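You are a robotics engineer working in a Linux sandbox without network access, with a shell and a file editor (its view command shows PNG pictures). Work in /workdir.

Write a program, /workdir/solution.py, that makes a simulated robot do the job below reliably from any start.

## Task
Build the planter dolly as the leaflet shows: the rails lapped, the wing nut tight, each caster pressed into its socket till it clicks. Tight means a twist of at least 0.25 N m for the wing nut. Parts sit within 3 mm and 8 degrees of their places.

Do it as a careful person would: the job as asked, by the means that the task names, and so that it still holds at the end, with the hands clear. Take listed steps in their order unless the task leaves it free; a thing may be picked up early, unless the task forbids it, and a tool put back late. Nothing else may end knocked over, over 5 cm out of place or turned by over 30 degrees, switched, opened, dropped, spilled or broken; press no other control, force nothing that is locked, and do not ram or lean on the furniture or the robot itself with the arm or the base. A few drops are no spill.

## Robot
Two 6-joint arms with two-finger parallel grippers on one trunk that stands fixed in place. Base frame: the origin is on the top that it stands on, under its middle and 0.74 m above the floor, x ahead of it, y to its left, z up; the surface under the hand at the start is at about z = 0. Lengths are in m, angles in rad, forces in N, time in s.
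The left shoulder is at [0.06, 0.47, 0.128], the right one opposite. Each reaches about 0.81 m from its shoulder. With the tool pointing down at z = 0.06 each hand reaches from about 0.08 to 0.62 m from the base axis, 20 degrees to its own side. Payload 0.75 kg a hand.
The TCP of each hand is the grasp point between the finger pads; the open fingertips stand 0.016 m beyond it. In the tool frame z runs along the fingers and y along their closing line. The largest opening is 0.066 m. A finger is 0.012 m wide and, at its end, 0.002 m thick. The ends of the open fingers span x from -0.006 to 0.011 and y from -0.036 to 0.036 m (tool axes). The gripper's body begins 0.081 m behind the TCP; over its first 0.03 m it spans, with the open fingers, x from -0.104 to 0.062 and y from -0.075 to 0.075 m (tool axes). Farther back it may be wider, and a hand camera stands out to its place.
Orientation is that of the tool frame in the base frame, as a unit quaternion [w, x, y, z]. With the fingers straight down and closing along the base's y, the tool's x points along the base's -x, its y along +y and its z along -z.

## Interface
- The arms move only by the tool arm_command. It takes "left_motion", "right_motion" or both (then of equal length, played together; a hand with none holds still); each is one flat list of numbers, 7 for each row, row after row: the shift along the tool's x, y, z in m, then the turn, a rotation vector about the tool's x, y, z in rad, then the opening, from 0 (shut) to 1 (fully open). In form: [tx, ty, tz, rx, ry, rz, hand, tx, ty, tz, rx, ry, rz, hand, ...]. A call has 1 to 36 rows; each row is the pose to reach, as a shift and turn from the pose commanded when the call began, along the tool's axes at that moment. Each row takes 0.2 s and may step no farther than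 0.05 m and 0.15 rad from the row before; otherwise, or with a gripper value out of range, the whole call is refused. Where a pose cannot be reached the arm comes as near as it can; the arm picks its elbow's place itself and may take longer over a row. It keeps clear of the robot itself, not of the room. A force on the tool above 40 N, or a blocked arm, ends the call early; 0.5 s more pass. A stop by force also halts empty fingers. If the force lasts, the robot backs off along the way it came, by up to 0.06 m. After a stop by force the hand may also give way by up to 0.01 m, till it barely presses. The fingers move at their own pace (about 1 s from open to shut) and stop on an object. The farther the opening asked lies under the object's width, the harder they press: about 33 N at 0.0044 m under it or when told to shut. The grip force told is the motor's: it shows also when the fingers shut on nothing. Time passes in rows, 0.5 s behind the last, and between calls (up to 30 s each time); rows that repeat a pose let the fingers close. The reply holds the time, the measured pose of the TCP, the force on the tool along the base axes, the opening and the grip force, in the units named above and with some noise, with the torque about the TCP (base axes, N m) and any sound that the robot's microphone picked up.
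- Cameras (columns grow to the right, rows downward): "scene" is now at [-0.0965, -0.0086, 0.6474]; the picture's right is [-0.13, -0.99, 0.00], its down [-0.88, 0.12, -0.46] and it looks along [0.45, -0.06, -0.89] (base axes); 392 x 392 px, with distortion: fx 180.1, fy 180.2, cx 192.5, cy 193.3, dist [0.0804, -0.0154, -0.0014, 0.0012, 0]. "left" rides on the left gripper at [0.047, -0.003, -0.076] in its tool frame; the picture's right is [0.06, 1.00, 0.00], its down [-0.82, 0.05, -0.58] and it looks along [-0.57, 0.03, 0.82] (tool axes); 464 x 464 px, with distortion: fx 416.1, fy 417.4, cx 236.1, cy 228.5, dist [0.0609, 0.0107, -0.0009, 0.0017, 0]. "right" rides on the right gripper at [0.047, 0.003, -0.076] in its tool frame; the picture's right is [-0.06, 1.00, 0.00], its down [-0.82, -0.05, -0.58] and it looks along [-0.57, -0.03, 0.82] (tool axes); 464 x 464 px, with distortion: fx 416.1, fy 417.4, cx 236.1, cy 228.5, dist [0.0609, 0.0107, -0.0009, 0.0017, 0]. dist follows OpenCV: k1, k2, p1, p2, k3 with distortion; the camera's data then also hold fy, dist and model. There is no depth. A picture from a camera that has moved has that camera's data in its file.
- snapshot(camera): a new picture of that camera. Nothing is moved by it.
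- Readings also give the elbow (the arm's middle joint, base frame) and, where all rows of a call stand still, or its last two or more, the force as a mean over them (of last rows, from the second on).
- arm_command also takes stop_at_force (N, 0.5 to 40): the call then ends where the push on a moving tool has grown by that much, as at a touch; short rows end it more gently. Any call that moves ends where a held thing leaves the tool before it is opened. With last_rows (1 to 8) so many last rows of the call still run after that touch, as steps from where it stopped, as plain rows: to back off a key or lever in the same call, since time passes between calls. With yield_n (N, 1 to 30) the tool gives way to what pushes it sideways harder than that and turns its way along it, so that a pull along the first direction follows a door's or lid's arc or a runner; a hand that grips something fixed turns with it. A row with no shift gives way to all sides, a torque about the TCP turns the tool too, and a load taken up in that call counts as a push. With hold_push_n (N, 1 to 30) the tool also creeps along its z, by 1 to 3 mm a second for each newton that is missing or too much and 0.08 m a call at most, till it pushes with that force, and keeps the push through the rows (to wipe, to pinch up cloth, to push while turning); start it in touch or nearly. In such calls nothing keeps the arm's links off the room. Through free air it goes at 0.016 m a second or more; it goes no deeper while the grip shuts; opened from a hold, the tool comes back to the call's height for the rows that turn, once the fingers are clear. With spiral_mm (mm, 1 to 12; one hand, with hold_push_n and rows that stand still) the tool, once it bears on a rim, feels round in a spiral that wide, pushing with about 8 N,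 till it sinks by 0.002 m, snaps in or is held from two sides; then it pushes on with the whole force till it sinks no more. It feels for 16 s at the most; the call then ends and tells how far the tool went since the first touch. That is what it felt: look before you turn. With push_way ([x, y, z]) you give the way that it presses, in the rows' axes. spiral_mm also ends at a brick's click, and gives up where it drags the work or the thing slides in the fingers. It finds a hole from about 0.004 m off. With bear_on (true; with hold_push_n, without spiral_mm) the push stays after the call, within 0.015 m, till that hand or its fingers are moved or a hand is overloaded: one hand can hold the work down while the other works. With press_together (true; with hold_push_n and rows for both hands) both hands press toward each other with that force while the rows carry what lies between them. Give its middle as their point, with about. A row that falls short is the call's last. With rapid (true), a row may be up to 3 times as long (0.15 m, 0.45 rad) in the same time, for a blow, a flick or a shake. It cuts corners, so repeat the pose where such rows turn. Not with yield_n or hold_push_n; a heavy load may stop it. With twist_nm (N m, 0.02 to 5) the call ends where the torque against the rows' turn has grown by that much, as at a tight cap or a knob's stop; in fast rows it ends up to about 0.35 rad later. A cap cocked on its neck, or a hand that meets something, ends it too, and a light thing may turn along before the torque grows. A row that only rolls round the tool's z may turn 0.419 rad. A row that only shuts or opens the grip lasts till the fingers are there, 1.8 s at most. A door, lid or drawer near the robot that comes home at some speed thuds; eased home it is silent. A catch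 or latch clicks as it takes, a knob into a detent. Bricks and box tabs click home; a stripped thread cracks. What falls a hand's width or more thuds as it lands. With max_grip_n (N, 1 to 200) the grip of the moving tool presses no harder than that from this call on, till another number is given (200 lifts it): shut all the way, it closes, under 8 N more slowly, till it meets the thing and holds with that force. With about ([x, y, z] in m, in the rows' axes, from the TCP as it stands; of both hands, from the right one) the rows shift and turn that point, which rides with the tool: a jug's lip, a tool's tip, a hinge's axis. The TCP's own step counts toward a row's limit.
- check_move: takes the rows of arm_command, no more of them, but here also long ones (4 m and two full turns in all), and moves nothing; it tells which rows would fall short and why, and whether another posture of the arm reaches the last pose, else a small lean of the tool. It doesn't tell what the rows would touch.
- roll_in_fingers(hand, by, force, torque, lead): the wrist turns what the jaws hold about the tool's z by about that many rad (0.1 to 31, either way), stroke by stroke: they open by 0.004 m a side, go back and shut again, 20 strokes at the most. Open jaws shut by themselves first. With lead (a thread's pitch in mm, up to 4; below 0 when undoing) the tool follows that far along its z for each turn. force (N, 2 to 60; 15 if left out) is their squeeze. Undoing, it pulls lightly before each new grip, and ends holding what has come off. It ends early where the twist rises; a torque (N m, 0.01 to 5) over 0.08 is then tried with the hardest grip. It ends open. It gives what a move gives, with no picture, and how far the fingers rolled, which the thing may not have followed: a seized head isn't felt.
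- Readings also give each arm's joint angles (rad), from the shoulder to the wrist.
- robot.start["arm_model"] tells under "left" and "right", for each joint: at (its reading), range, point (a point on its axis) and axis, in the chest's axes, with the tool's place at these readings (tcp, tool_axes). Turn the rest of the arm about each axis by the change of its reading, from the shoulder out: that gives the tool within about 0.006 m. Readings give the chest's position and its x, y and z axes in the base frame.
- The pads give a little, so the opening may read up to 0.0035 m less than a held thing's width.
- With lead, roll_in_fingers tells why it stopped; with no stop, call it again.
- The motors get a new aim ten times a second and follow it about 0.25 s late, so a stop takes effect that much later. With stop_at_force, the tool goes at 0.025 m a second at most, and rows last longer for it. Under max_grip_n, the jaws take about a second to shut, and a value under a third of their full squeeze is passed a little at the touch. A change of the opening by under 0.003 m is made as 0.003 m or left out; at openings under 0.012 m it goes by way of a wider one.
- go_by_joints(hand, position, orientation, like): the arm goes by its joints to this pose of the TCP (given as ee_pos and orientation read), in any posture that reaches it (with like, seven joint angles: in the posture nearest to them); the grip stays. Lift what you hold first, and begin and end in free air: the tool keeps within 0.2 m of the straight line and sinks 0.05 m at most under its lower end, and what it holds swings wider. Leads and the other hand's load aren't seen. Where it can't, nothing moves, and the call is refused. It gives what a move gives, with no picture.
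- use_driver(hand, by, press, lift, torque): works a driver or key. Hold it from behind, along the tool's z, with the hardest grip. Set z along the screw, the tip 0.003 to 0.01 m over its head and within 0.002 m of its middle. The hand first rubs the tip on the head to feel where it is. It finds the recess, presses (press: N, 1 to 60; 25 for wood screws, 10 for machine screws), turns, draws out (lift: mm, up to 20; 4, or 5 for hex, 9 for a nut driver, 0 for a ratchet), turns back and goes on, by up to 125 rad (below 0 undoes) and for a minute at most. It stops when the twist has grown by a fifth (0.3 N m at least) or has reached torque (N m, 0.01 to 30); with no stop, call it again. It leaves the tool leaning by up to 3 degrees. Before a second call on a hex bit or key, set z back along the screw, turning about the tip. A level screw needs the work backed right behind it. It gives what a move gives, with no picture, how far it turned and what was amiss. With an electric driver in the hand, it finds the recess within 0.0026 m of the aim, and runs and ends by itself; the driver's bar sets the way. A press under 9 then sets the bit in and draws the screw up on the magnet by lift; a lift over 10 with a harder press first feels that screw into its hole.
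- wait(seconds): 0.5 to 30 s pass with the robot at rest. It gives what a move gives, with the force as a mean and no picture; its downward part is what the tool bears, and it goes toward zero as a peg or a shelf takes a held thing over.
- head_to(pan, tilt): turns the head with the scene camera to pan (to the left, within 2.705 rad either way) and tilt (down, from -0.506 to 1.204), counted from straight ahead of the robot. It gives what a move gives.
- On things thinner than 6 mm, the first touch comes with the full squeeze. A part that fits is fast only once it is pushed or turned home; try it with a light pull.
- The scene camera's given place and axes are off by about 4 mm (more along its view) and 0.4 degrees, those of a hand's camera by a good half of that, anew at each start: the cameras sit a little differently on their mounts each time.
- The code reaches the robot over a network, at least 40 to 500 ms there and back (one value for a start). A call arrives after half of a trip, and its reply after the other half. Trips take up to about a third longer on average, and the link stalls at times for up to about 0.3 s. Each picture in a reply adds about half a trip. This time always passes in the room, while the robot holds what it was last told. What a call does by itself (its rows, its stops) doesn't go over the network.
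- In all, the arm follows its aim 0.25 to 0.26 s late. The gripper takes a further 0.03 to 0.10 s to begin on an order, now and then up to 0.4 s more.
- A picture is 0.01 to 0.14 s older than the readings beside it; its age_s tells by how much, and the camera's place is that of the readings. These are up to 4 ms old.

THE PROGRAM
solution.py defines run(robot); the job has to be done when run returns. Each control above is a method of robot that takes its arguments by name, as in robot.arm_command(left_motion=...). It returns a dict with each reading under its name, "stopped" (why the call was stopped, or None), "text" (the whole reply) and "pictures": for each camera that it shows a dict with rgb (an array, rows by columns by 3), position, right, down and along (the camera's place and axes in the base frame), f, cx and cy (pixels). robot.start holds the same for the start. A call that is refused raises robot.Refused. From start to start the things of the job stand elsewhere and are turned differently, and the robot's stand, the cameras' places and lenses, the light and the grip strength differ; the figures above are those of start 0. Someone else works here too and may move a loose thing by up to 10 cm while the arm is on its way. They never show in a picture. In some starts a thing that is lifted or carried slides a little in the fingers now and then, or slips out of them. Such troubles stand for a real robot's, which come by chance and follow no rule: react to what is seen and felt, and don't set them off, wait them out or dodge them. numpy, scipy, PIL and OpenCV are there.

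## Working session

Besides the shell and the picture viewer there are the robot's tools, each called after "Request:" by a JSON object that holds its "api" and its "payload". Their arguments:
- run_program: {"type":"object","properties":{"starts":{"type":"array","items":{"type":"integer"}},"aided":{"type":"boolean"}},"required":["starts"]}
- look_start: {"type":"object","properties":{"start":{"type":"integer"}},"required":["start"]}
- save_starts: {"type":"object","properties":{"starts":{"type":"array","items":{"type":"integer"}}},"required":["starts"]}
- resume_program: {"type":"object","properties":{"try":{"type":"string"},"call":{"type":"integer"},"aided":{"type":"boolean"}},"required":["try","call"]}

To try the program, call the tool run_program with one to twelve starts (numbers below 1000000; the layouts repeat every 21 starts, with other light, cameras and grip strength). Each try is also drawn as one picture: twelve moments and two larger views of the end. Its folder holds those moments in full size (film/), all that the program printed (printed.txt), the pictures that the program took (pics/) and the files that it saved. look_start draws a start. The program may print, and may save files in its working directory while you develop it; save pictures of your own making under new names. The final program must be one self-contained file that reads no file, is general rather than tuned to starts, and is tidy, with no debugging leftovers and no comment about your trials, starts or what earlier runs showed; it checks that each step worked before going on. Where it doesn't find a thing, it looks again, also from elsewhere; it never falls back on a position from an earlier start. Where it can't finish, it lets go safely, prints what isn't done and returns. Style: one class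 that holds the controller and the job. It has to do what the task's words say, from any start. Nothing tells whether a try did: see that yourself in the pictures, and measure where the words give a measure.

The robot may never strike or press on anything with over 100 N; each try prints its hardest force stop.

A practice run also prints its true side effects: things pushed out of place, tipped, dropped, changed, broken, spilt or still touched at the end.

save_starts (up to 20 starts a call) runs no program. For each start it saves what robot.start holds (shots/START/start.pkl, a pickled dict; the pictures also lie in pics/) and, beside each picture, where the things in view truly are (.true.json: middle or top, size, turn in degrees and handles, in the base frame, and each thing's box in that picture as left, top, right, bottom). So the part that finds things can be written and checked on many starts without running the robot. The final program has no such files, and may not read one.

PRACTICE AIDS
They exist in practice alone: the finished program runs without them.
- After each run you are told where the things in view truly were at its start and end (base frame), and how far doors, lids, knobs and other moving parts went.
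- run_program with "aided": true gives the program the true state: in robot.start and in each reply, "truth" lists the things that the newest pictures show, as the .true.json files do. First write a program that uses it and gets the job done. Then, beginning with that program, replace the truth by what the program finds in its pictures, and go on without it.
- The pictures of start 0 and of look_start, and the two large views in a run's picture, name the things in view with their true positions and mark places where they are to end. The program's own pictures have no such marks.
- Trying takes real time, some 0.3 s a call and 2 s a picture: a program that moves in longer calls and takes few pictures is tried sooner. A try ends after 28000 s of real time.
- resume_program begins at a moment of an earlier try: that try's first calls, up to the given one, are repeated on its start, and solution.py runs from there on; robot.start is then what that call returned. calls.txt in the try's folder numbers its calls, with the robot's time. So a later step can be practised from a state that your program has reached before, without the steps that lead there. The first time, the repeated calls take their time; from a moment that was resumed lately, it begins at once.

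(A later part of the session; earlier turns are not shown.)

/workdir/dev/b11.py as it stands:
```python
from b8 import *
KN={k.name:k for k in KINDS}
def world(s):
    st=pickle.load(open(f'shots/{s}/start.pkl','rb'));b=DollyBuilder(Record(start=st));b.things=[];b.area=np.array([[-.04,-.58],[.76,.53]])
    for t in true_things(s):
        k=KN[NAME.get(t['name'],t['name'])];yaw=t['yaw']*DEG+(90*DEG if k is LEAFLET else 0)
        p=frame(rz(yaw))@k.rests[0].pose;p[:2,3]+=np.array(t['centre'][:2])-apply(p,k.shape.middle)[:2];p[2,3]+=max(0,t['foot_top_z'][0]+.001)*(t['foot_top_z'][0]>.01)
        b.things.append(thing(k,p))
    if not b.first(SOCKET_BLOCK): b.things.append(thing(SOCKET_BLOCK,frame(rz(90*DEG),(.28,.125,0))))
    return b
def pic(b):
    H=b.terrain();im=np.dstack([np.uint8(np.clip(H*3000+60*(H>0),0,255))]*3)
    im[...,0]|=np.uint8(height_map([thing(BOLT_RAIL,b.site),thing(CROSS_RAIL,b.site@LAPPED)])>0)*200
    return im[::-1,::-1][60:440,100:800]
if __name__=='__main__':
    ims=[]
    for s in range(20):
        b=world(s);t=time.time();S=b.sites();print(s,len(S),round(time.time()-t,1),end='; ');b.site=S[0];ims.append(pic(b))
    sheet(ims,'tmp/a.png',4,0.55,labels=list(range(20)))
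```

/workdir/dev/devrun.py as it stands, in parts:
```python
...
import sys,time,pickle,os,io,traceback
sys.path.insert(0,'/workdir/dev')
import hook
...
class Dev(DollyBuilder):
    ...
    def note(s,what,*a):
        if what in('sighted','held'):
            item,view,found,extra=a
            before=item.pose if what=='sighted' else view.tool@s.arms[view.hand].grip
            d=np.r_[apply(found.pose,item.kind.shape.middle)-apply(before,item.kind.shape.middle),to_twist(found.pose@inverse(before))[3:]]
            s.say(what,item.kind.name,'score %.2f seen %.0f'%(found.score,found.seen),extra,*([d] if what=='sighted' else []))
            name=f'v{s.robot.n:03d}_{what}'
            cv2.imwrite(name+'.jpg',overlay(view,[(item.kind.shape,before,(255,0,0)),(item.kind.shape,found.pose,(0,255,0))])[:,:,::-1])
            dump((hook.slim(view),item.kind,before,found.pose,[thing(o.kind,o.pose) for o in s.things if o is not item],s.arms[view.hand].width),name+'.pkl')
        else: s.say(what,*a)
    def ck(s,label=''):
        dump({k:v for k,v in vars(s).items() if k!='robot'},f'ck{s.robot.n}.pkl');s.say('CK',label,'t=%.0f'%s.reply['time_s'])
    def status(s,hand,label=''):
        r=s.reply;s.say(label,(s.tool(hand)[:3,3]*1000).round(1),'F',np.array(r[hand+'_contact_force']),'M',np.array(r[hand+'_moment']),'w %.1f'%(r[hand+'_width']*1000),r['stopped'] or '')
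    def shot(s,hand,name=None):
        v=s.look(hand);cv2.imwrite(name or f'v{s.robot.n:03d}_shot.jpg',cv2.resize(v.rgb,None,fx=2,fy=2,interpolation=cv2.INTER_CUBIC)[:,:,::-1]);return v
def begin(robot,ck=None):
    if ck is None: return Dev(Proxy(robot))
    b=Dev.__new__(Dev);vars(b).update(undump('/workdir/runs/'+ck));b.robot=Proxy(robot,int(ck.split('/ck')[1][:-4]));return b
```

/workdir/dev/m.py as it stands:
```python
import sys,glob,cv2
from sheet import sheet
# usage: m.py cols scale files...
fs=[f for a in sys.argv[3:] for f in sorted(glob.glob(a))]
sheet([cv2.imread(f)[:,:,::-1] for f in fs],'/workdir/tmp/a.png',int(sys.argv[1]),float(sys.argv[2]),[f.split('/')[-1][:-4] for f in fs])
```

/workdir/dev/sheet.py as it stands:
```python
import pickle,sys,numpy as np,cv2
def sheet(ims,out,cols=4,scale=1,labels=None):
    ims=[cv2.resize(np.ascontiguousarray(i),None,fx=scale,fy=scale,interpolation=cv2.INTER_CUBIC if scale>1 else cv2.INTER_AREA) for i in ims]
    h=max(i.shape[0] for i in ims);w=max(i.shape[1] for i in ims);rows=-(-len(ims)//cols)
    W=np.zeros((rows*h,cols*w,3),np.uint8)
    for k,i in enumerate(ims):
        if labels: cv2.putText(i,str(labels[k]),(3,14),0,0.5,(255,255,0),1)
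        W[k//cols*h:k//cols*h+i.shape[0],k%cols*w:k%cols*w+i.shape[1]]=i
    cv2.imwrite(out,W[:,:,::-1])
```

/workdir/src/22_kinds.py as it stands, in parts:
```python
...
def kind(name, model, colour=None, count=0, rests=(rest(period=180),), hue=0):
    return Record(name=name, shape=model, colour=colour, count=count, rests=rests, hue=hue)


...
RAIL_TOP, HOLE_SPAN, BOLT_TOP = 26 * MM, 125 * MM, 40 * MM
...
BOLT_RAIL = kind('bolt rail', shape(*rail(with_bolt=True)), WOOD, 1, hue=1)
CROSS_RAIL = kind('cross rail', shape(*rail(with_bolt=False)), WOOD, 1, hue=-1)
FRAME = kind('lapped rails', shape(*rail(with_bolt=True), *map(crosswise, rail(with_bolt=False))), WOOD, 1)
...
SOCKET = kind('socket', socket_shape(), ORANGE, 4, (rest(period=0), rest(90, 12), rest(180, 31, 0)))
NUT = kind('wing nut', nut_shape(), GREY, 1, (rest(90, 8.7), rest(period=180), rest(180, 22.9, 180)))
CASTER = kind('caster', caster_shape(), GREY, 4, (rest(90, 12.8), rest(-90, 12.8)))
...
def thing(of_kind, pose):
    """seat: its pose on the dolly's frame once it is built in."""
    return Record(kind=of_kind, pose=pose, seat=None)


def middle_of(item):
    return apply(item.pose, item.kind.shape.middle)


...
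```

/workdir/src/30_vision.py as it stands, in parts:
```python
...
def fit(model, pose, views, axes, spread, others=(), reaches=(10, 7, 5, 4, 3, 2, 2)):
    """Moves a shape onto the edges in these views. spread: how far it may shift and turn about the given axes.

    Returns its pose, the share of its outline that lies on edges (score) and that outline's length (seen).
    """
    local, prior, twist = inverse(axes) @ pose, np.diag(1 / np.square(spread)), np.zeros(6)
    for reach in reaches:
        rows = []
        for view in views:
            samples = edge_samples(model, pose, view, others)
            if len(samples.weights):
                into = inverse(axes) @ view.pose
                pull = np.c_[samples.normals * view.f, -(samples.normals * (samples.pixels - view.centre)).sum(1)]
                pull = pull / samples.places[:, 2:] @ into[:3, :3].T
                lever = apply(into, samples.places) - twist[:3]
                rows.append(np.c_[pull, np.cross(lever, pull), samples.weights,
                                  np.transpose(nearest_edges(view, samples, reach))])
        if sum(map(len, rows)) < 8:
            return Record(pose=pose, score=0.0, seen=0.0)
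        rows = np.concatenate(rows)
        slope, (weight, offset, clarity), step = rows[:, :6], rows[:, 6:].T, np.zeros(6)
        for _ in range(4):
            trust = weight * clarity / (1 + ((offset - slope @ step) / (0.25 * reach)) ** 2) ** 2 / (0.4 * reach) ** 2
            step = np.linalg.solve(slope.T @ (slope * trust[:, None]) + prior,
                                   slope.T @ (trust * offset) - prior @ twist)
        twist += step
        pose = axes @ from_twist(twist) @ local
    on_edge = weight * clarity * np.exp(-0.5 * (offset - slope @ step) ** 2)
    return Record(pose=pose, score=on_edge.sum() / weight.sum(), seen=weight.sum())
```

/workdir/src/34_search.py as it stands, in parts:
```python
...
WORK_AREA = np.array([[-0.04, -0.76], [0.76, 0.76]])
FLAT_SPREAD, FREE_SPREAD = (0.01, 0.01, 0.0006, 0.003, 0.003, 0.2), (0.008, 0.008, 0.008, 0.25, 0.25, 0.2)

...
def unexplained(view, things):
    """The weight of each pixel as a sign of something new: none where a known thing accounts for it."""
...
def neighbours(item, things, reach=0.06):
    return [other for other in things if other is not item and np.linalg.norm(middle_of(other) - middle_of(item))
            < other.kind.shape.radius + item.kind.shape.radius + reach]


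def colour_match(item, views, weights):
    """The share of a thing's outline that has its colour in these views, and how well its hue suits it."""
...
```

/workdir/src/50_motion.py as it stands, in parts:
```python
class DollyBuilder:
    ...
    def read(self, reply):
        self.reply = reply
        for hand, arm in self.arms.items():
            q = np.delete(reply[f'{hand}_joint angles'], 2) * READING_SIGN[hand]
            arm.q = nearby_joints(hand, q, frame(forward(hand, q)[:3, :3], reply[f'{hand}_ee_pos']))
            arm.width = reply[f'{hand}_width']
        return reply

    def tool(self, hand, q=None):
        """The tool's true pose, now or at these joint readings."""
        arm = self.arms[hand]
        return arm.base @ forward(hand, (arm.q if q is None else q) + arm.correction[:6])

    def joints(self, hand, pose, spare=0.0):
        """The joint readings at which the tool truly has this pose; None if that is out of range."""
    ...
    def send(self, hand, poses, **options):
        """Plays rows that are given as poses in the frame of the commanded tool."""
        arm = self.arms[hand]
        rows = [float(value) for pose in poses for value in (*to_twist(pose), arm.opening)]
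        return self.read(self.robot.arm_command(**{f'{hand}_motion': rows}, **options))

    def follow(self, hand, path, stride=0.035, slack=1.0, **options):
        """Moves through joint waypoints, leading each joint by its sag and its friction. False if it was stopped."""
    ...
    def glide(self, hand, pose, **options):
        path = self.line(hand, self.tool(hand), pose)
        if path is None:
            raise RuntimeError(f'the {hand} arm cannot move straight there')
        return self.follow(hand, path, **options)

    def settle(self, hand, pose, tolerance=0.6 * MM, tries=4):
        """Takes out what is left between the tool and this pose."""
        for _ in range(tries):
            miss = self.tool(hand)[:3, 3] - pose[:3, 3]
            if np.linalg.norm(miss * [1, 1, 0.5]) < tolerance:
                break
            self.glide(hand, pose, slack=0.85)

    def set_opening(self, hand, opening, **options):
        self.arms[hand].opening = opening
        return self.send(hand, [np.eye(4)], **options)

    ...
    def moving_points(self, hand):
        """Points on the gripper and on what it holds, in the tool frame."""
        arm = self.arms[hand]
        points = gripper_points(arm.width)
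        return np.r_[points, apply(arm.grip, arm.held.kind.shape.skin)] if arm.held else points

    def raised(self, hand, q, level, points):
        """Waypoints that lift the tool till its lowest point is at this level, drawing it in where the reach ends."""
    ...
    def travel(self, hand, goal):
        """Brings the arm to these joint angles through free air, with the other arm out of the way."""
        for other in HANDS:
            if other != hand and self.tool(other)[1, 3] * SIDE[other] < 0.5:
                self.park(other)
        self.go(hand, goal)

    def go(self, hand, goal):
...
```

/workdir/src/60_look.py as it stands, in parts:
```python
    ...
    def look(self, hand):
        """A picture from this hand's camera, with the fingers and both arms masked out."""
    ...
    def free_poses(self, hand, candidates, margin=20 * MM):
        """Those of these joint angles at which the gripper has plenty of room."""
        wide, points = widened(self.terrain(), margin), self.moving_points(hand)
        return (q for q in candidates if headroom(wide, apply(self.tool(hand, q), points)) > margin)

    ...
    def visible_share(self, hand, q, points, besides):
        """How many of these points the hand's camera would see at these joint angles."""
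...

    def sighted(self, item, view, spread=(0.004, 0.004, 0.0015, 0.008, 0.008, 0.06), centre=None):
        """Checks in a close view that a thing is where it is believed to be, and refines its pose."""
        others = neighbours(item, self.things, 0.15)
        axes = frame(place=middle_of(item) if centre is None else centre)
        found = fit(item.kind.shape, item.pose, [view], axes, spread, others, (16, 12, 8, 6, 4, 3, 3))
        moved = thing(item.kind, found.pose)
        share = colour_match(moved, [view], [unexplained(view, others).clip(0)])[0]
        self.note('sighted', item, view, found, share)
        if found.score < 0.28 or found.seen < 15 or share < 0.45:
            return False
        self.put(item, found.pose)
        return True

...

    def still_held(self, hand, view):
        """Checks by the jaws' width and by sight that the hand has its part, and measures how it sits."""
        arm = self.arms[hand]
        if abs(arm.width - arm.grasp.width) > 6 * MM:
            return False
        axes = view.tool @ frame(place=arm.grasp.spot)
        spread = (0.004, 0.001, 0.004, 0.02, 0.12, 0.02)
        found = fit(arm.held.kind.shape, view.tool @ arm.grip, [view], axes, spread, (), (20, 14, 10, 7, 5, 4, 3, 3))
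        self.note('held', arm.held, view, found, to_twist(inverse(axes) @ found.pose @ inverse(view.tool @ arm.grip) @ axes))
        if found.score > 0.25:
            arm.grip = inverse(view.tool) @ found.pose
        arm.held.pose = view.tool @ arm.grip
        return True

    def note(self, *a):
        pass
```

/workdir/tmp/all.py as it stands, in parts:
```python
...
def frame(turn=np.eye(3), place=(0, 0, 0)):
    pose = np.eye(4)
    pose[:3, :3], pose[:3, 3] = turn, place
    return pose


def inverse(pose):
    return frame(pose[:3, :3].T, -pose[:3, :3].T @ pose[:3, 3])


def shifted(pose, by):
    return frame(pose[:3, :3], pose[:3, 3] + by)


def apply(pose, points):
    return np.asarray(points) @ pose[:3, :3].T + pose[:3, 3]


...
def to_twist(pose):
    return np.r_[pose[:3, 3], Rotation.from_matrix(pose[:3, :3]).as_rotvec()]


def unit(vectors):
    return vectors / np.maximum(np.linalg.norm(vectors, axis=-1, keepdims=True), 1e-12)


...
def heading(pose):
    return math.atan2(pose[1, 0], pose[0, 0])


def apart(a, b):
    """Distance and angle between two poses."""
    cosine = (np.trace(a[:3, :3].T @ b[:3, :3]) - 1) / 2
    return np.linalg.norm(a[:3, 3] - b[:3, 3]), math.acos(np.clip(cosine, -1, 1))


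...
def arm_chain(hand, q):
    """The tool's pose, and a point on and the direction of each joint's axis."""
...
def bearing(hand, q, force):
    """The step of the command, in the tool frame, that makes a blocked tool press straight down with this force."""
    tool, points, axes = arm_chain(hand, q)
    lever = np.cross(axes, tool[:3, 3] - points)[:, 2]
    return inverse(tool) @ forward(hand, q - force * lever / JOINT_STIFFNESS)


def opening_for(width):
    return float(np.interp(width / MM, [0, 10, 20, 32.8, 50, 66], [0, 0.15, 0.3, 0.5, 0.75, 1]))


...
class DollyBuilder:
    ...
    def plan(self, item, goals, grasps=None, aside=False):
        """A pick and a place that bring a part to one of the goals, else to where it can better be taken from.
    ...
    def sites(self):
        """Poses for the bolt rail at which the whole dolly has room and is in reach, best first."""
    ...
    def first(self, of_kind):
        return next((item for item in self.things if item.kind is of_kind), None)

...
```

View /workdir/tmp/a.png

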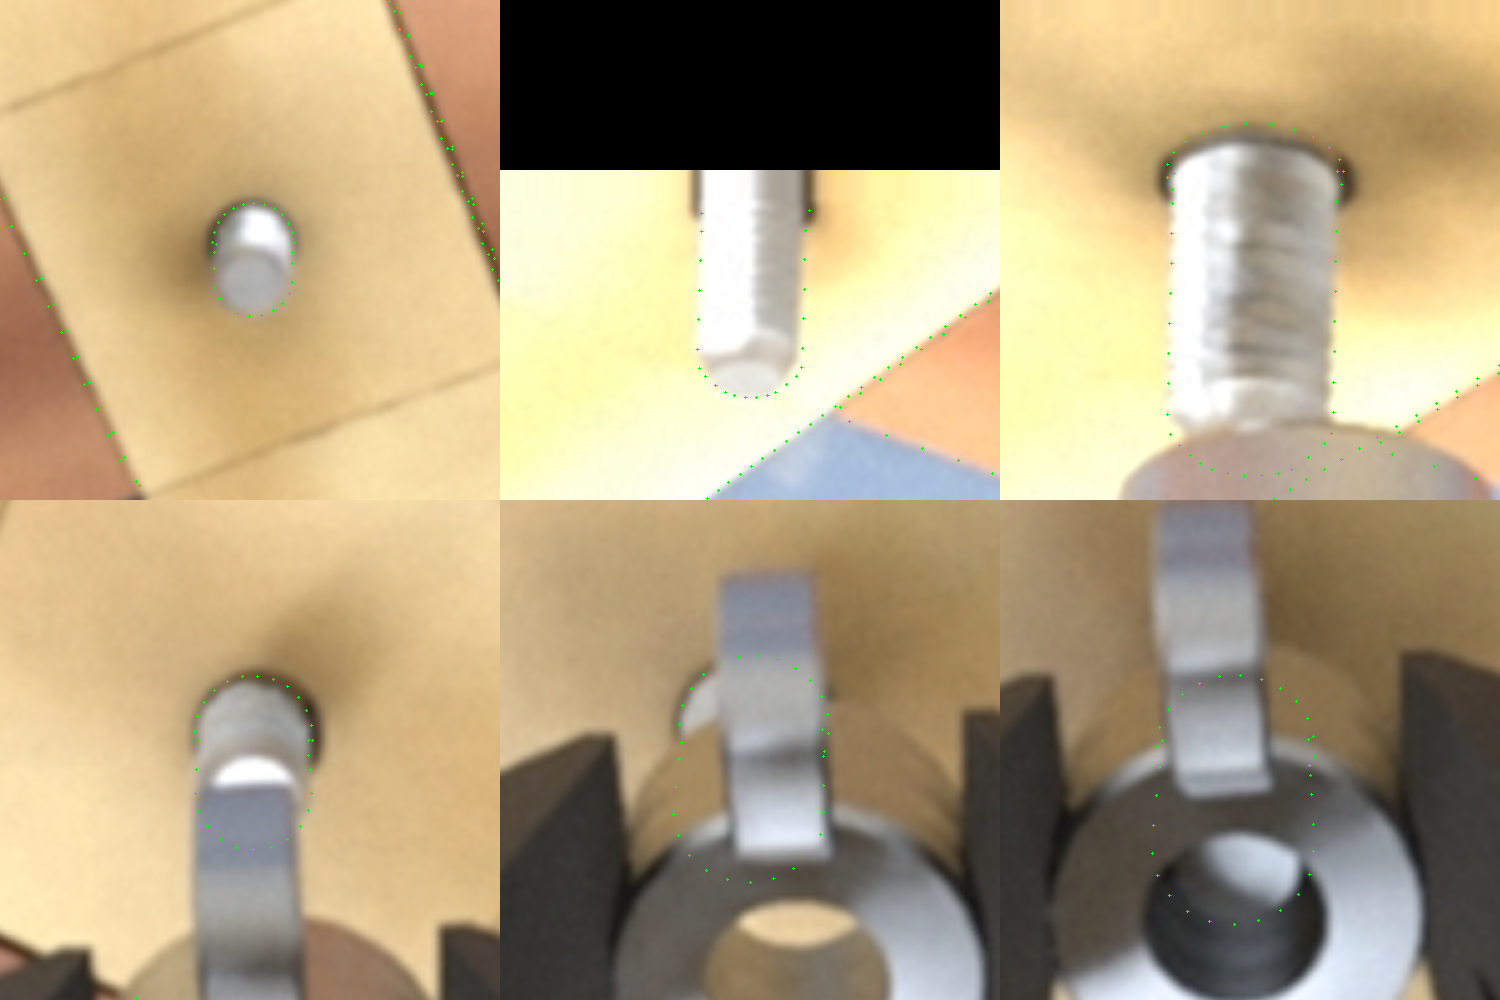

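```bash
cd /workdir; ls runs/002_start1/pics runs/003_start0/pics tmp/o1 tmp/o2 pics 2>/dev/null | tr '\n' ' ' | cut -c1-1500; cat > dev/c4.py <<'E'
from b11 import *
ims=[]
for s in (1,3,7,17):
    b=world(s);b.site=b.sites()[0];im=pic(b).copy()
    ims.append(im)
sheet(ims,'tmp/a.png',2,1,labels=[1,3,7,17])
E
python3 dev/c4.py
```

```text
tmp/o1 tmp/o2  pics:  runs/002_start1/pics: 000_left.json 000_left.png 000_right.json 000_right.png 000_scene.json 000_scene.png  runs/003_start0/pics: 000_left.json 000_left.png 000_right.json 000_right.png 000_scene.json 000_scene.png 003_right.json 003_right.png 006_right.json 006_right.png 008_right.json 008_right.png 010_right.json 010_right.png 014_right.json 014_right.png 016_right.json 016_right.png 018_right.json 018_right.png 022_left.json 022_left.png 024_left.json 024_left.png 
```

View /workdir/tmp/a.png

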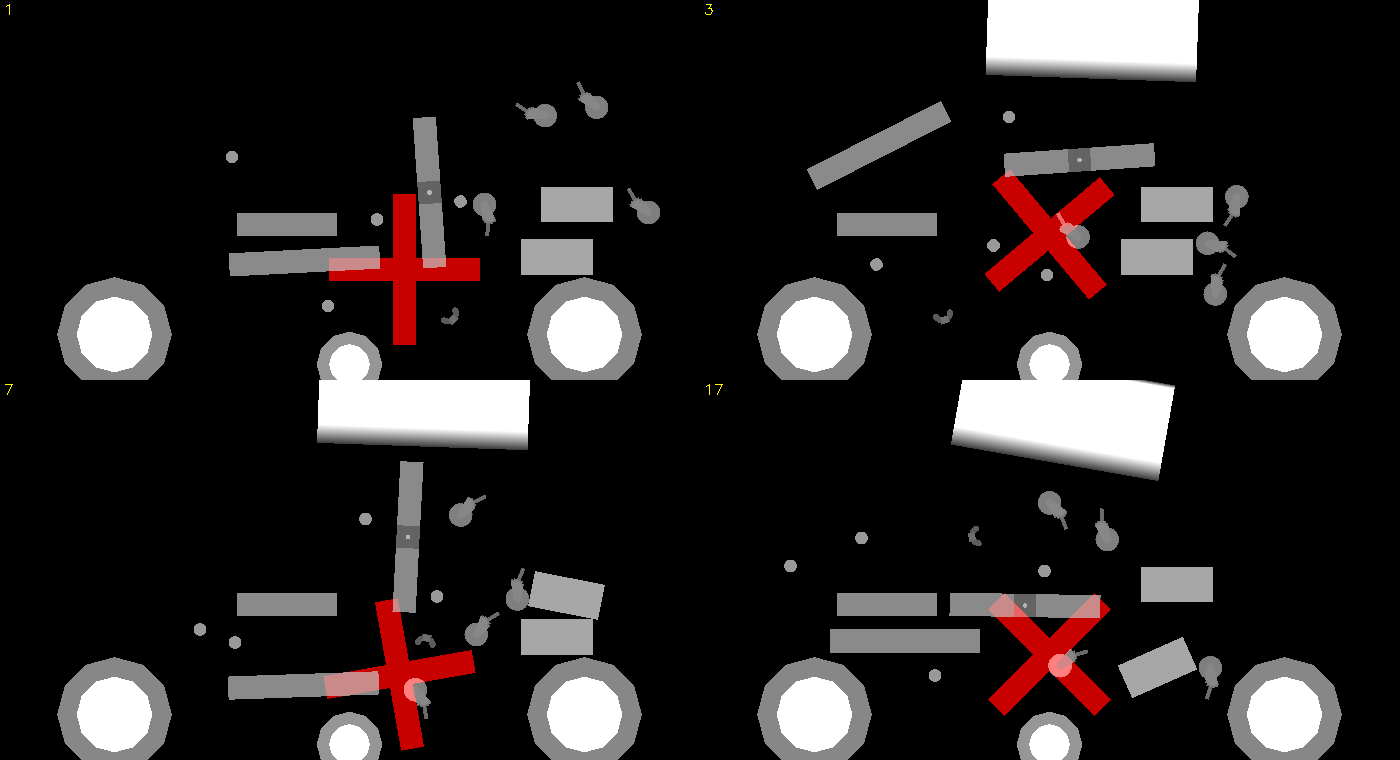

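```bash
cd /workdir; python3 dev/m.py 5 0.5 'runs/003_start0/pics/0[012][0-9]_[rl]*.png'
```

```text
(no output)
```

View /workdir/tmp/a.png

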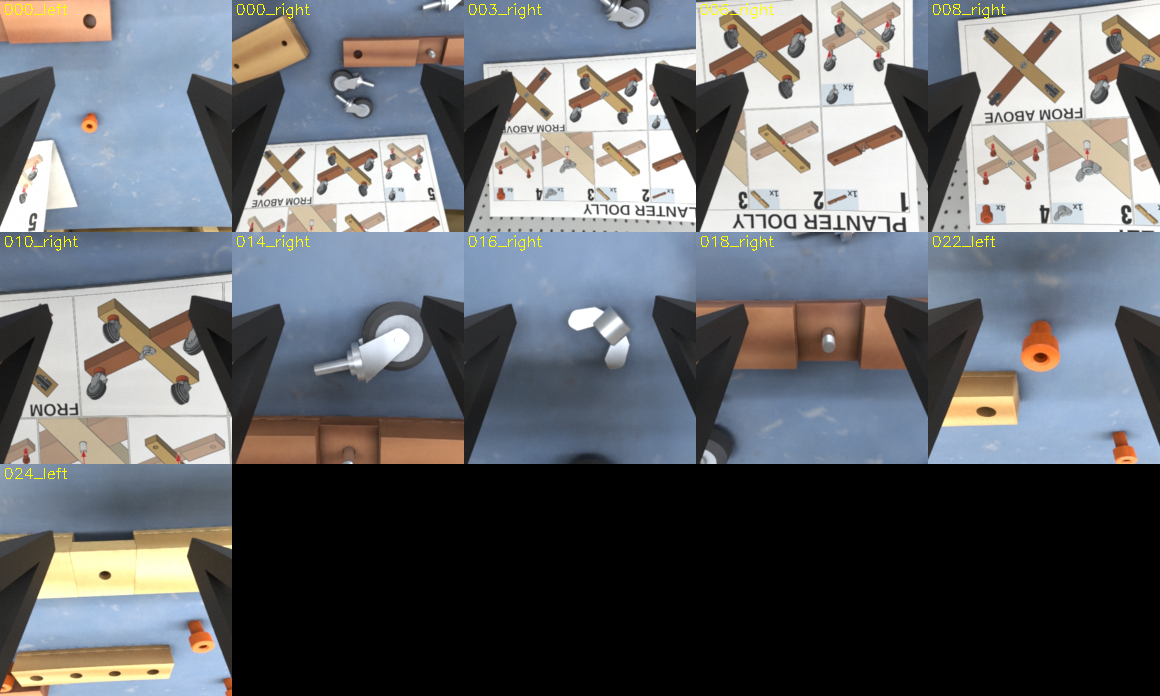

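```bash
cd /workdir; python3 - <<'E'
import cv2,numpy as np
a=cv2.imread('runs/003_start0/pics/008_right.png')[20:250,80:330][::-1,::-1]
b=cv2.imread('runs/003_start0/pics/010_right.png')[110:380,150:440][::-1,::-1]
a=cv2.resize(a,(750,700),interpolation=cv2.INTER_CUBIC);b=cv2.resize(b,(750,700),interpolation=cv2.INTER_CUBIC)
cv2.imwrite('tmp/a.png',np.hstack([a,b]))
E
```

```text
(no output)
```

View /workdir/tmp/a.png

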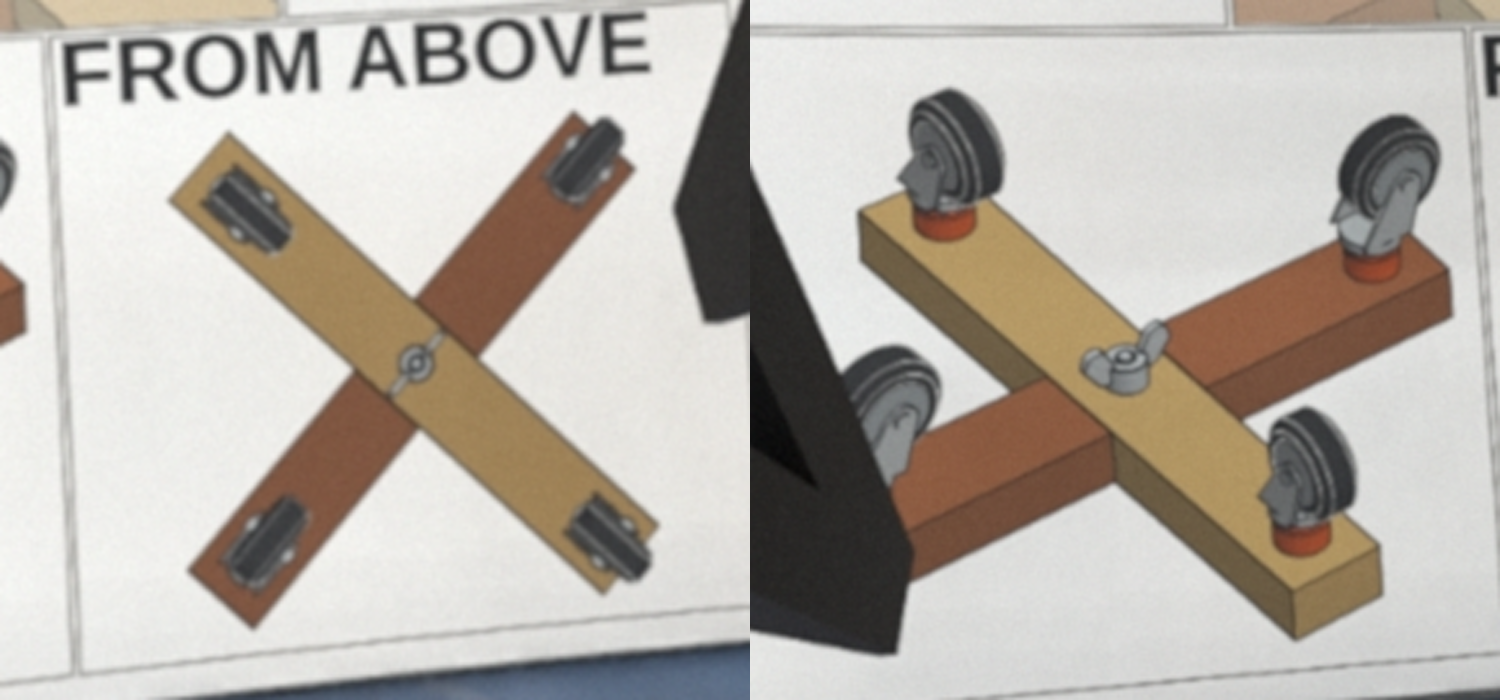

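```bash
cd /workdir; python3 - <<'E'
import sys;sys.path.insert(0,'dev');from ed import sub
sub('22_kinds.py',('''    """seat: its pose on the dolly's frame once it is built in."""
    return Record(kind=of_kind, pose=pose, seat=None)''','''    """built: it is on the dolly and moves with it; done: it is home and fast."""
    return Record(kind=of_kind, pose=pose, built=False, done=False)'''))
sub('30_vision.py',('''    Returns its pose, the share of its outline that lies on edges (score) and that outline's length (seen).
''','''    Returns its pose, the share of its outline that lies on edges (score), that share for the direction in
    the axes' x-y plane that is least well borne out (weakest), and the outline's length (seen).
'''),("Record(pose=pose, score=0.0, seen=0.0)","Record(pose=pose, score=0.0, weakest=0.0, seen=0.0)"),
('''    return Record(pose=pose, score=on_edge.sum() / weight.sum(), seen=weight.sum())
''','''    ways = np.square(unit(slope[:, :2]) @ np.array([rz(a * DEG)[0, :2] for a in range(0, 180, 5)]).T) ** 2
    return Record(pose=pose, score=on_edge.sum() / weight.sum(), seen=weight.sum(),
                  weakest=(on_edge @ ways / (weight @ ways + 1)).min())
'''))
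E
cat > src/42_grasps.py <<'E'
# ---------------------------------------------------------------- grasps

FINGERTIP = 16 * MM
ACROSS_X, ACROSS_Y, ACROSS_Z = rz(-90 * DEG), np.eye(3), rx(90 * DEG)


def pinches(point, across, width, angles, reaches, pad=4, cost=0.0):
    """Tool poses in a part's frame that pinch it at a point (mm), closing along the y axis of the turn across.

    angles: how far the tool leans, about that axis, from pointing down that turn's z; reaches: how far the
    fingertips go past the point; pad: where the point lies along the tool's x.
    """
    grasps = []
    for angle, flip, reach in itertools.product(angles, (0, math.pi), reaches):
        turn = across @ ry(angle * DEG) @ TOOL_DOWN @ rz(flip)
        spot = np.array([pad * MM, 0, FINGERTIP - reach * MM])
        grasps.append(Record(pose=frame(turn, np.array(point) * MM - turn @ spot), spot=spot, width=width * MM,
                             cost=cost + 0.1 * (max(reaches) - reach)))
    return grasps


def rail_grasps(places):
    """Across the rail; a grasp costs more the farther off the middle it is, or if the camera faces away from it."""
    grasps = []
    for x, side in itertools.product(places, (1, -1)):
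        for grasp in pinches((side * x, 0, 13), ACROSS_Y, 45, range(-30, 31, 10), (9,), cost=x / 50):
            grasp.cost += 3.0 * (side * grasp.pose[0, 0] < 0)
            grasps.append(grasp)
    return grasps


def both_ways(*angles):
    return [sign * angle for angle in angles for sign in (1, -1)]


TIPPED = [0, *both_ways(20, 35, 40, 45, 50, 55, 60, 75, 90, 105, 120, 135, 160)]
STEEP = both_ways(70, 90, 110)
GRASPS = {
    BOLT_RAIL.name: rail_grasps((34, 50, 70)),
    CROSS_RAIL.name: rail_grasps((42, 55, 75)),
    SOCKET.name: pinches((0, 0, 26), ACROSS_X, 24, range(-180, 180, 10), (4.5,)),
    NUT.name: pinches((0, 0, 16.3), ACROSS_X, 41, TIPPED, (6, 4))
    + pinches((0, 0, 6.3), ACROSS_Z, 12.6, (0, 180), (3,), pad=4.75, cost=2),
    CASTER.name: pinches((12.5, 0, 35.5), ACROSS_X, 46, TIPPED, (9, 7))
    + pinches((12.5, 0, 35.5), ry(30 * DEG) @ ACROSS_X, 46, STEEP, (8,), cost=1)
    + pinches((12.5, 0, 35.5), ry(60 * DEG) @ ACROSS_X, 46, STEEP, (8,), cost=1.5)
    + pinches((0, 0, -9), ACROSS_X, 6.6, both_ways(90), (6,), pad=4.75, cost=3),
}
NUT_TURNING = pinches((0, 0, 8), ACROSS_Y, 17.4, (0,), (4.5,), pad=0)
CASTER_PRESSING = pinches((0, 0, 19), ACROSS_Y, 24.6, (0,), (7,), pad=0)


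def entry(tip, travel, safe):
    """How a part goes in (mm): its leading point's z, that point's way from mouth to seat, and how far it
    must be in before the hand may let go."""
    return Record(tip=np.array([0, 0, tip * MM]), travel=travel * MM, safe=safe * MM)


ENTRIES = {CROSS_RAIL.name: entry(13, 27, 5), NUT.name: entry(0, 14, 3), SOCKET.name: entry(0, 19, 5),
           CASTER.name: entry(-25.4, 25.4, 8)}


def spun(pose, count=24):
    """A pose turned in even steps about its own z."""
    return [pose @ frame(rz(k * 2 * math.pi / count)) for k in range(count)]


def same_looking(item):
    """The poses in which a part would look as it does now."""
    return spun(item.pose) if item.kind is SOCKET else [item.pose]


def strain(q):
    """How awkward a posture is: it grows near the joints' limits."""
    return 2 * np.exp(-np.minimum(q - JOINT_LOW, JOINT_HIGH - q) / 0.15).sum()


JAW_GAP, BACK_OFF, HOVER = 7 * MM, 55 * MM, 45 * MM
SITE_MARGIN, LAYOVER_COST = 12 * MM, 3.0
LAPPED = frame(rz(90 * DEG))


E
python3 - <<'E'
import sys;sys.path.insert(0,'/workdir/dev');from ed import sub
s=open('/workdir/src/50_motion.py').read()
a=s.index('    def settle(');b=s.index('    def set_opening')
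s=s[:a]+'''    def nudge(self, hand, point, target, **options):
        """Brings a point of the tool frame a short way to the target with the wrist held still; returns its miss."""
        q = self.arms[hand].q.copy()
        _, points, axes = arm_chain(hand, q)
        for _ in range(2):
            place = apply(self.tool(hand, q), point)
            q[:3] += np.linalg.solve(np.cross(axes[:3], place - points[:3]).T, target - place)
        self.follow(hand, [q], **options)
        return apply(self.tool(hand), point) - target

    def settle(self, hand, point, target, tolerance, tries=4):
        """Takes out what is left between a point of the tool frame and the target."""
        miss = apply(self.tool(hand), point) - target
        for _ in range(tries):
            if np.linalg.norm(miss * [1, 1, 0.6]) < tolerance:
                break
            miss = self.nudge(hand, point, target, slack=0.85)
            self.note('settle', miss * 1000)

    def ease(self, hand, height):
        """Raises the command of a blocked tool so that it bears on nothing any more."""
        self.send(hand, [frame(place=self.tool(hand)[2, :3] * height)])

'''+s[b:]
open('/workdir/src/50_motion.py','w').write(s)
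s=open('/workdir/src/60_look.py').read()
a=s.index('    def sighted(');b=s.index('    def still_held')
s=s[:a]+'''    def located(self, item, view, spread, centre=None):
        """A thing's pose as a close view shows it; None if it is not about where it is believed to be."""
        others = neighbours(item, self.things, 0.15)
        axes = frame(place=middle_of(item) if centre is None else centre)
        found = fit(item.kind.shape, item.pose, [view], axes, spread, others, (16, 12, 8, 6, 4, 3, 3))
        share = colour_match(thing(item.kind, found.pose), [view], [unexplained(view, others).clip(0)])[0]
        self.note('sighted', item, view, found, share)
        return found.pose if found.score > 0.28 and found.weakest > 0.15 and share > 0.45 else None

    def confirm(self, item, view, centre=None):
        """Checks that a thing is still in its place and refines its pose; the dolly moves as one."""
        pose = self.located(item, view, CLOSE_SPREAD, centre)
        if pose is None:
            raise RuntimeError(f'the {item.kind.name} is not where it was')
        centre = middle_of(item) if centre is None else centre
        change = pose @ inverse(item.pose)
        slide = frame(rz(heading(change)), apply(change, centre) * [1, 1, 0]) @ frame(place=-centre * [1, 1, 0])
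        for other in self.things:
            if other is item or (item.built and other.built):
                other.pose = slide @ other.pose

'''+s[b:]
open('/workdir/src/60_look.py','w').write(s)
sub('34_search.py',("FLAT_SPREAD, FREE","CLOSE_SPREAD = (0.004, 0.004, 0.0002, 0.001, 0.001, 0.04)\nFLAT_SPREAD, FREE"))
E
cat > src/80_hands.py <<'E'
    # ------------------------------------------------------------ picking and placing

    def reachable(self, hand, pose):
        q = self.joints(hand, pose, -0.03)
        if q is None:
            raise RuntimeError(f'the {hand} arm does not reach that far')
        return q

    def pick(self, item, way):
        """Takes a part the planned way, having seen that it is still there."""
        hand, grasp, arm = way.hand, way.grasp, self.arms[way.hand]
        label = inverse(item.pose) @ way.pose

        def aim(back):
            return item.pose @ label @ grasp.pose @ frame(place=(0, 0, -back))

        arm.opening = opening_for(grasp.width + 2 * JAW_GAP)
        self.travel(hand, self.reachable(hand, aim(BACK_OFF)))
        self.confirm(item, self.look(hand))
        self.glide(hand, aim(16 * MM))
        self.settle(hand, grasp.spot, apply(aim(16 * MM), grasp.spot), 2 * MM, 2)
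        self.glide(hand, aim(3 * MM))
        self.settle(hand, grasp.spot, apply(aim(0), grasp.spot), 0.9 * MM)
        self.set_opening(hand, 0.0)
        self.note('shut', hand, to_twist(inverse(aim(0)) @ self.tool(hand)), arm.width * 1000)
        if abs(arm.width - grasp.width) > 5 * MM:
            raise RuntimeError(f'the fingers missed the {item.kind.name}')
        item.pose = item.pose @ label
        arm.held, arm.grasp, arm.grip = item, grasp, inverse(self.tool(hand)) @ item.pose
        arm.grip[1, 3] -= apply(arm.grip @ grasp.pose, grasp.spot)[1]

    def hover(self, hand, goal, lift):
        """The tool pose that holds the part this high over its goal."""
        return shifted(goal @ inverse(self.arms[hand].grip), UP * lift)

    def let_go(self, hand):
        """Opens the jaws and draws the hand straight up."""
        arm = self.arms[hand]
        if arm.held:
            arm.held.pose = self.tool(hand) @ arm.grip
        self.set_opening(hand, opening_for(arm.width + 2 * JAW_GAP))
        arm.held = None
        self.lift(hand, HOVER)

    def lift(self, hand, height):
        points = self.moving_points(hand)
        path = self.raised(hand, self.arms[hand].q, apply(self.tool(hand), points)[:, 2].min() + height, points)
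        if path and len(path) > 1:
            self.follow(hand, path[1:])

    def put_down(self, hand, goal):
        """Sets the held part down on a level top."""
        arm, item = self.arms[hand], self.arms[hand].held
        self.travel(hand, self.reachable(hand, self.hover(hand, goal, HOVER)))
        self.check_grip(hand, self.look(hand))
        self.glide(hand, self.hover(hand, goal, 10 * MM))
        self.glide(hand, self.hover(hand, goal, 3 * MM))
        self.settle(hand, arm.grip[:3, 3], goal[:3, 3], 1.0 * MM, 2)
        self.note('down', hand, to_twist(inverse(goal) @ self.tool(hand) @ arm.grip))
        self.let_go(hand)
        item.pose = shifted(goal, (item.pose - goal)[:3, 3] * [1, 1, 0])

    def fetch(self, item, goals, grasps=None):
        """Gets a part into a hand so that it can go to one of the goals; returns that hand and that goal."""
        for _ in range(4):
            pick, place, direct = self.plan(item, goals, grasps)
            self.pick(item, pick)
            if direct:
                return place.hand, place.pose
            self.put_down(place.hand, place.pose)
        raise RuntimeError(f'no good hold on the {item.kind.name} was found')

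    # ------------------------------------------------------------ fitting parts together

    def line_up(self, hand, base, seat, way_in):
        """Looks at the held part and at its seat on the base, from a pose that shows both."""
        goal = base.pose @ seat
        over = self.hover(hand, goal, way_in.travel + HOVER)
        mouth = frame(place=apply(goal, way_in.tip) + UP * way_in.travel)
        ring = np.array([apply(turn, (11 * MM, 0, 2 * MM)) for turn in spun(mouth, 12)])
        ahead, left = unit(np.cross(over[:3, 1], UP)), over[:3, 1]
        options = [self.joints(hand, shifted(over, x * ahead + y * left + z * UP)) for x in np.arange(-3, 4) * 0.02
                   for y in (0, -0.04, 0.04, -0.06, 0.06) for z in (0, 0.03)]
        options = self.free_poses(hand, [q for q in options if q is not None], 8 * MM)
        self.travel(hand, min(options, default=self.reachable(hand, over), key=lambda q: 3 * apart(
            self.tool(hand, q), over)[0] - self.visible_share(hand, q, ring, base)))
        view = self.look(hand)
        self.check_grip(hand, view)
        self.confirm(base, view, mouth[:3, 3])

    def feed(self, hand, goal, way_in):
        """Lowers the held part into its seat as far as it slides with a light touch; returns how far it is in."""
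        tip = apply(self.arms[hand].grip, way_in.tip)
        mouth = apply(goal, way_in.tip) + UP * way_in.travel

        def depth():
            return (mouth - apply(self.tool(hand), tip))[2]

        for gap in (25 * MM, 9 * MM):
            self.glide(hand, self.hover(hand, goal, way_in.travel + gap))
        self.note('settle', self.nudge(hand, tip, mouth + UP * 6 * MM) * 1000)
        self.settle(hand, tip, mouth + UP * 3.5 * MM, 0.6 * MM, 5)
        shortfall = 0
        while depth() < way_in.travel - 0.5 * MM and shortfall < 4 * MM:
            before, step = depth(), min(3.5 * MM, way_in.travel + MM - depth())
            if before < 2 * MM:
                self.nudge(hand, tip, mouth - UP * (before + step), stride=2 * MM)
            else:
                self.glide(hand, shifted(self.tool(hand), -UP * step), stride=2 * MM)
            gained = depth() - before
            shortfall = shortfall + step - gained if gained < 0.6 * step else 0
            self.note('feed', (apply(self.tool(hand), tip) - mouth) * 1000, np.array(self.reply[f'{hand}_contact_force']))
        reached = depth()
        self.ease(hand, shortfall + MM)
        return reached

    def insert(self, hand, base, goal):
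        """Enters the held part into its seat, trying round about if it lands on the rim."""
        arm, seat = self.arms[hand], inverse(base.pose) @ goal
        way_in = ENTRIES[arm.held.kind.name]
        for offset in [0, 0, 1.3, -1.3, 1.3j, -1.3j]:
            self.line_up(hand, base, seat, way_in)
            aside = rz(heading(self.tool(hand))) @ [offset.real * MM, offset.imag * MM, 0]
            if self.feed(hand, shifted(base.pose @ seat, aside), way_in) > way_in.safe:
                arm.held.built = True
                return
        raise RuntimeError(f'the {arm.held.kind.name} does not go in')

E
python3 - <<'E'
import sys;sys.path.insert(0,'/workdir/dev');from ed import sub
sub('60_look.py',('''    def still_held(self, hand, view):''','''    def check_grip(self, hand, view):'''),
('''        if abs(arm.width - arm.grasp.width) > 6 * MM:
            return False
''','''        if abs(arm.width - arm.grasp.width) > 5 * MM:
            raise RuntimeError(f'the {arm.held.kind.name} slipped out of the fingers')
'''),('''        arm.held.pose = view.tool @ arm.grip
        return True
''','''        arm.held.pose = view.tool @ arm.grip
'''))
s=open('/workdir/dev/devrun.py').read()
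s=s.replace("'score %.2f seen %.0f'%(found.score,found.seen)","'score %.2f/%.2f seen %.0f'%(found.score,found.weakest,found.seen)")
open('/workdir/dev/devrun.py','w').write(s)
E
cat > solution.py <<'E'
import sys; sys.path.insert(0,'/workdir/dev')
from devrun import *
def run(robot):
    b=begin(robot,'018_start0/ck154.pkl')
    for t in b.things: t.built=t.done=False
    base=b.first(FRAME);base.kind=BOLT_RAIL;base.built=True;base.pose=frame(rz(heading(base.pose)),base.pose[:3,3]*[1,1,0])
    c=thing(CROSS_RAIL,base.pose@LAPPED);c.built=True;b.things.append(c)
    nut=b.first(NUT);nut.pose=frame(rz(heading(nut.pose)),(*nut.pose[:2,3],RAIL_TOP))
    hand,goal=b.fetch(nut,spun(shifted(base.pose,UP*BOLT_TOP),12),NUT_TURNING);arm=b.arms[hand]
    b.insert(hand,base,shifted(goal,UP*(RAIL_TOP-BOLT_TOP)))
    def tr():
        b.robot.snapshot(camera='right');print([ (t['name'],t['centre'],t['yaw']) for t in b.robot.truth if t['name'] in('wing nut','cross rail')])
    tr();b.ck();print(arm.q)
    for k in range(20):
        push=bearing(hand,arm.q,10)
        b.send(hand,[push]*3);b.status(hand,'push')
        b.send(hand,[frame(rz(math.pi*i/12),(0,0,0.6*MM*i/12)) for i in range(1,13)],twist_nm=0.12);b.status(hand,k)
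        if k%4==0 or b.reply['stopped']: tr()
        if b.reply['stopped']: print(arm.q,b.reply['stopped']);break
        b.send(hand,[frame(rz(-math.pi))@inverse(push)@frame(rz(math.pi))])
        b.set_opening(hand,opening_for(0.054))
        b.send(hand,[frame(rz(-math.pi*i/8)) for i in range(1,9)])
        b.set_opening(hand,0)
        if k>8: b.ck()
    b.shot(hand);b.ck()
E
```

```text
(no output)
```

Request:
{"api": "resume_program", "payload": {"try": "runs/018_start0", "call": 154, "aided": true}}

```text
start 0: the program ran to its end; ended at 426 s after 81 calls; force stops 0; side effects: dol upper is still touched; dol nut is still touched; picture: runs/021_start0/film.png
truly, at the start (base frame, m): bolt rail middle [0.341, -0.106, 0.02], turned 89.0 degrees; cross rail middle [0.108, 0.145, 0.013], turned -89.0 degrees; caster socket middle [0.491, 0.0, 0.016], turned -178.0 degrees; caster socket middle [0.212, 0.246, 0.016], turned 173.0 degrees; caster socket middle [0.377, 0.341, 0.016], turned -5.0 degrees; caster socket middle [0.29, 0.005, 0.016], turned -105.0 degrees; wing nut middle [0.145, -0.063, 0.009], turned 42.0 degrees; stem caster middle [0.445, -0.238, 0.013], turned 138.0 degrees; stem caster middle [0.255, -0.09, 0.013], turned -168.0 degrees; stem caster middle [0.402, -0.243, 0.013], turned -20.0 degrees; stem caster middle [0.401, -0.59, 0.013], turned 159.0 degrees; socket block middle [0.28, 0.125, 0.013], turned -90.0 degrees; caster block middle [0.337, -0.4, 0.018], turned -67.0 degrees; caster block middle [0.215, -0.415, 0.018], turned -90.0 degrees; leaflet middle [0.648, -0.276, 0.133], turned -85.0 degrees
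truly, at the end (base frame, m): bolt rail middle [0.225, -0.1, 0.02], turned 109.0 degrees; cross rail middle [0.225, -0.099, 0.013], turned -162.0 degrees; caster socket middle [0.491, 0.0, 0.016], turned -178.0 degrees; caster socket middle [0.212, 0.246, 0.016], turned 173.0 degrees; caster socket middle [0.377, 0.341, 0.016], turned -5.0 degrees; caster socket middle [0.29, 0.005, 0.016], turned -105.0 degrees; wing nut middle [0.225, -0.1, 0.041], turned 178.0 degrees; stem caster middle [0.406, 0.155, 0.013], turned 150.0 degrees; socket block middle [0.28, 0.125, 0.013], turned -90.0 degrees; caster block middle [0.215, -0.415, 0.018], turned -90.0 degrees; caster block middle [0.337, -0.4, 0.018], turned -67.0 degrees
settle [-0.57 -0.91 -0.86]
#175 feed [0.27 0.91 1.03] [-2.6 -5.5  1.1]
#176 feed [0.49 1.62 0.22] [-3.9 -8.   6.7]
#179 held wing nut score 0.43/0.35 seen 134 [[ 0.   0.  -0.1] mm [-0.1 -0.1  0. ] deg]
#179 sighted bolt rail score 0.54/0.41 seen 63 0.949 [[ 0.5 -1.5  0. ] mm [-0.  0.  0.] deg]
#182 settle [-0.04 -0.43 -1.2 ]
#183 settle [ 0.82 -0.29  0.21]
#184 settle [-0.46  1.97  0.46]
#185 settle [ 0.4   0.25 -0.83]
#186 settle [ 0.29 -0.14 -0.83]
#187 feed [2.15 2.52 1.37] [-3.5 -7.4 -0.3]
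#188 feed [-0.6  -0.59 -2.73] [2.3 2.  2.5]
#189 feed [-0.82 -1.44 -6.  ] [-1.3  0.7  9.5]
#190 feed [-1.06 -1.42 -6.19] [-0.7  0.  15.3]
#191 feed [-0.89 -1.01 -6.46] [-1.6 -2.6 21.6]
[('cross rail', [0.225, -0.098, 0.013], -161.0), ('wing nut', [0.225, -0.098, 0.045], -40.0)]
#193 CK  t=351
[ 1.18  0.3   1.79 -0.01  1.02 -1.24]
#194 push [ 219.6 -101.1   49.7] F [-0.7 -0.1 14.5] M [ 0.26 -0.13  0.02] w 16.0 
#195 0 [ 218.8 -101.1   49. ] F [ 0.5  0.8 12.1] M [ 0.32  0.02 -0.02] w 16.0 
[('cross rail', [0.225, -0.098, 0.013], -161.0), ('wing nut', [0.225, -0.098, 0.044], 140.0)]
#201 push [ 219.2 -101.7   46.9] F [ 0.4  4.7 16.1] M [-0.05 -0.11 -0.03] w 16.0 
#202 1 [ 218.8 -101.7   46.2] F [ 1.4  3.6 12.5] M [0.   0.06 0.07] w 16.0 
#207 push [ 219.9 -103.1   45.8] F [ 2.3  6.7 17.8] M [-0.21 -0.01  0.  ] w 16.0 
#208 2 [ 217.6 -101.7   45. ] F [ 0.6  5.2 12.3] M [0.04 0.02 0.03] w 16.0 
#213 push [ 218.8 -102.8   45.1] F [ 0.3  2.4 15.2] M [-0.21 -0.04 -0.03] w 16.0 
#214 3 [ 218.3 -102.7   44. ] F [ 2.   5.8 15.6] M [-0.11  0.22  0.  ] w 16.0 
#219 push [ 219.3 -103.3   43.8] F [-2.  -2.  14.1] M [ 0.02 -0.06 -0.02] w 16.0 
#220 4 [ 218.  -102.5   42.7] F [-3.  -1.9 11.6] M [ 0.35  0.03 -0.01] w 16.0 
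[('cross rail', [0.224, -0.099, 0.013], -161.0), ('wing nut', [0.224, -0.1, 0.042], 141.0)]
#226 push [ 221.1 -104.3   43.3] F [ 1.1  5.  14.4] M [-0.07  0.05 -0.02] w 16.0 
#227 5 [ 213.7 -100.1   42.6] F [-2.6  2.6 10.9] M [0.17 0.   0.07] w 15.6 
#232 push [ 219.5 -102.6   43.4] F [ 3.3  6.5 14.9] M [ 0.01  0.03 -0.03] w 16.8 
#233 6 [ 219.4 -102.6   43.1] F [ 0.4 -1.2 -1.7] M [0.12 0.   0.01] w 16.8 stopped in row 12 (right hand): the torque grew by the amount asked; the commanded pose is now the measured one
[('cross rail', [0.225, -0.099, 0.013], -162.0), ('wing nut', [0.225, -0.1, 0.041], 178.0)]
[ 1.18  0.31  1.8  -0.01  1.01  1.38] stopped in row 12 (right hand): the torque grew by the amount asked; the commanded pose is now the measured one
#235 CK  t=426
```

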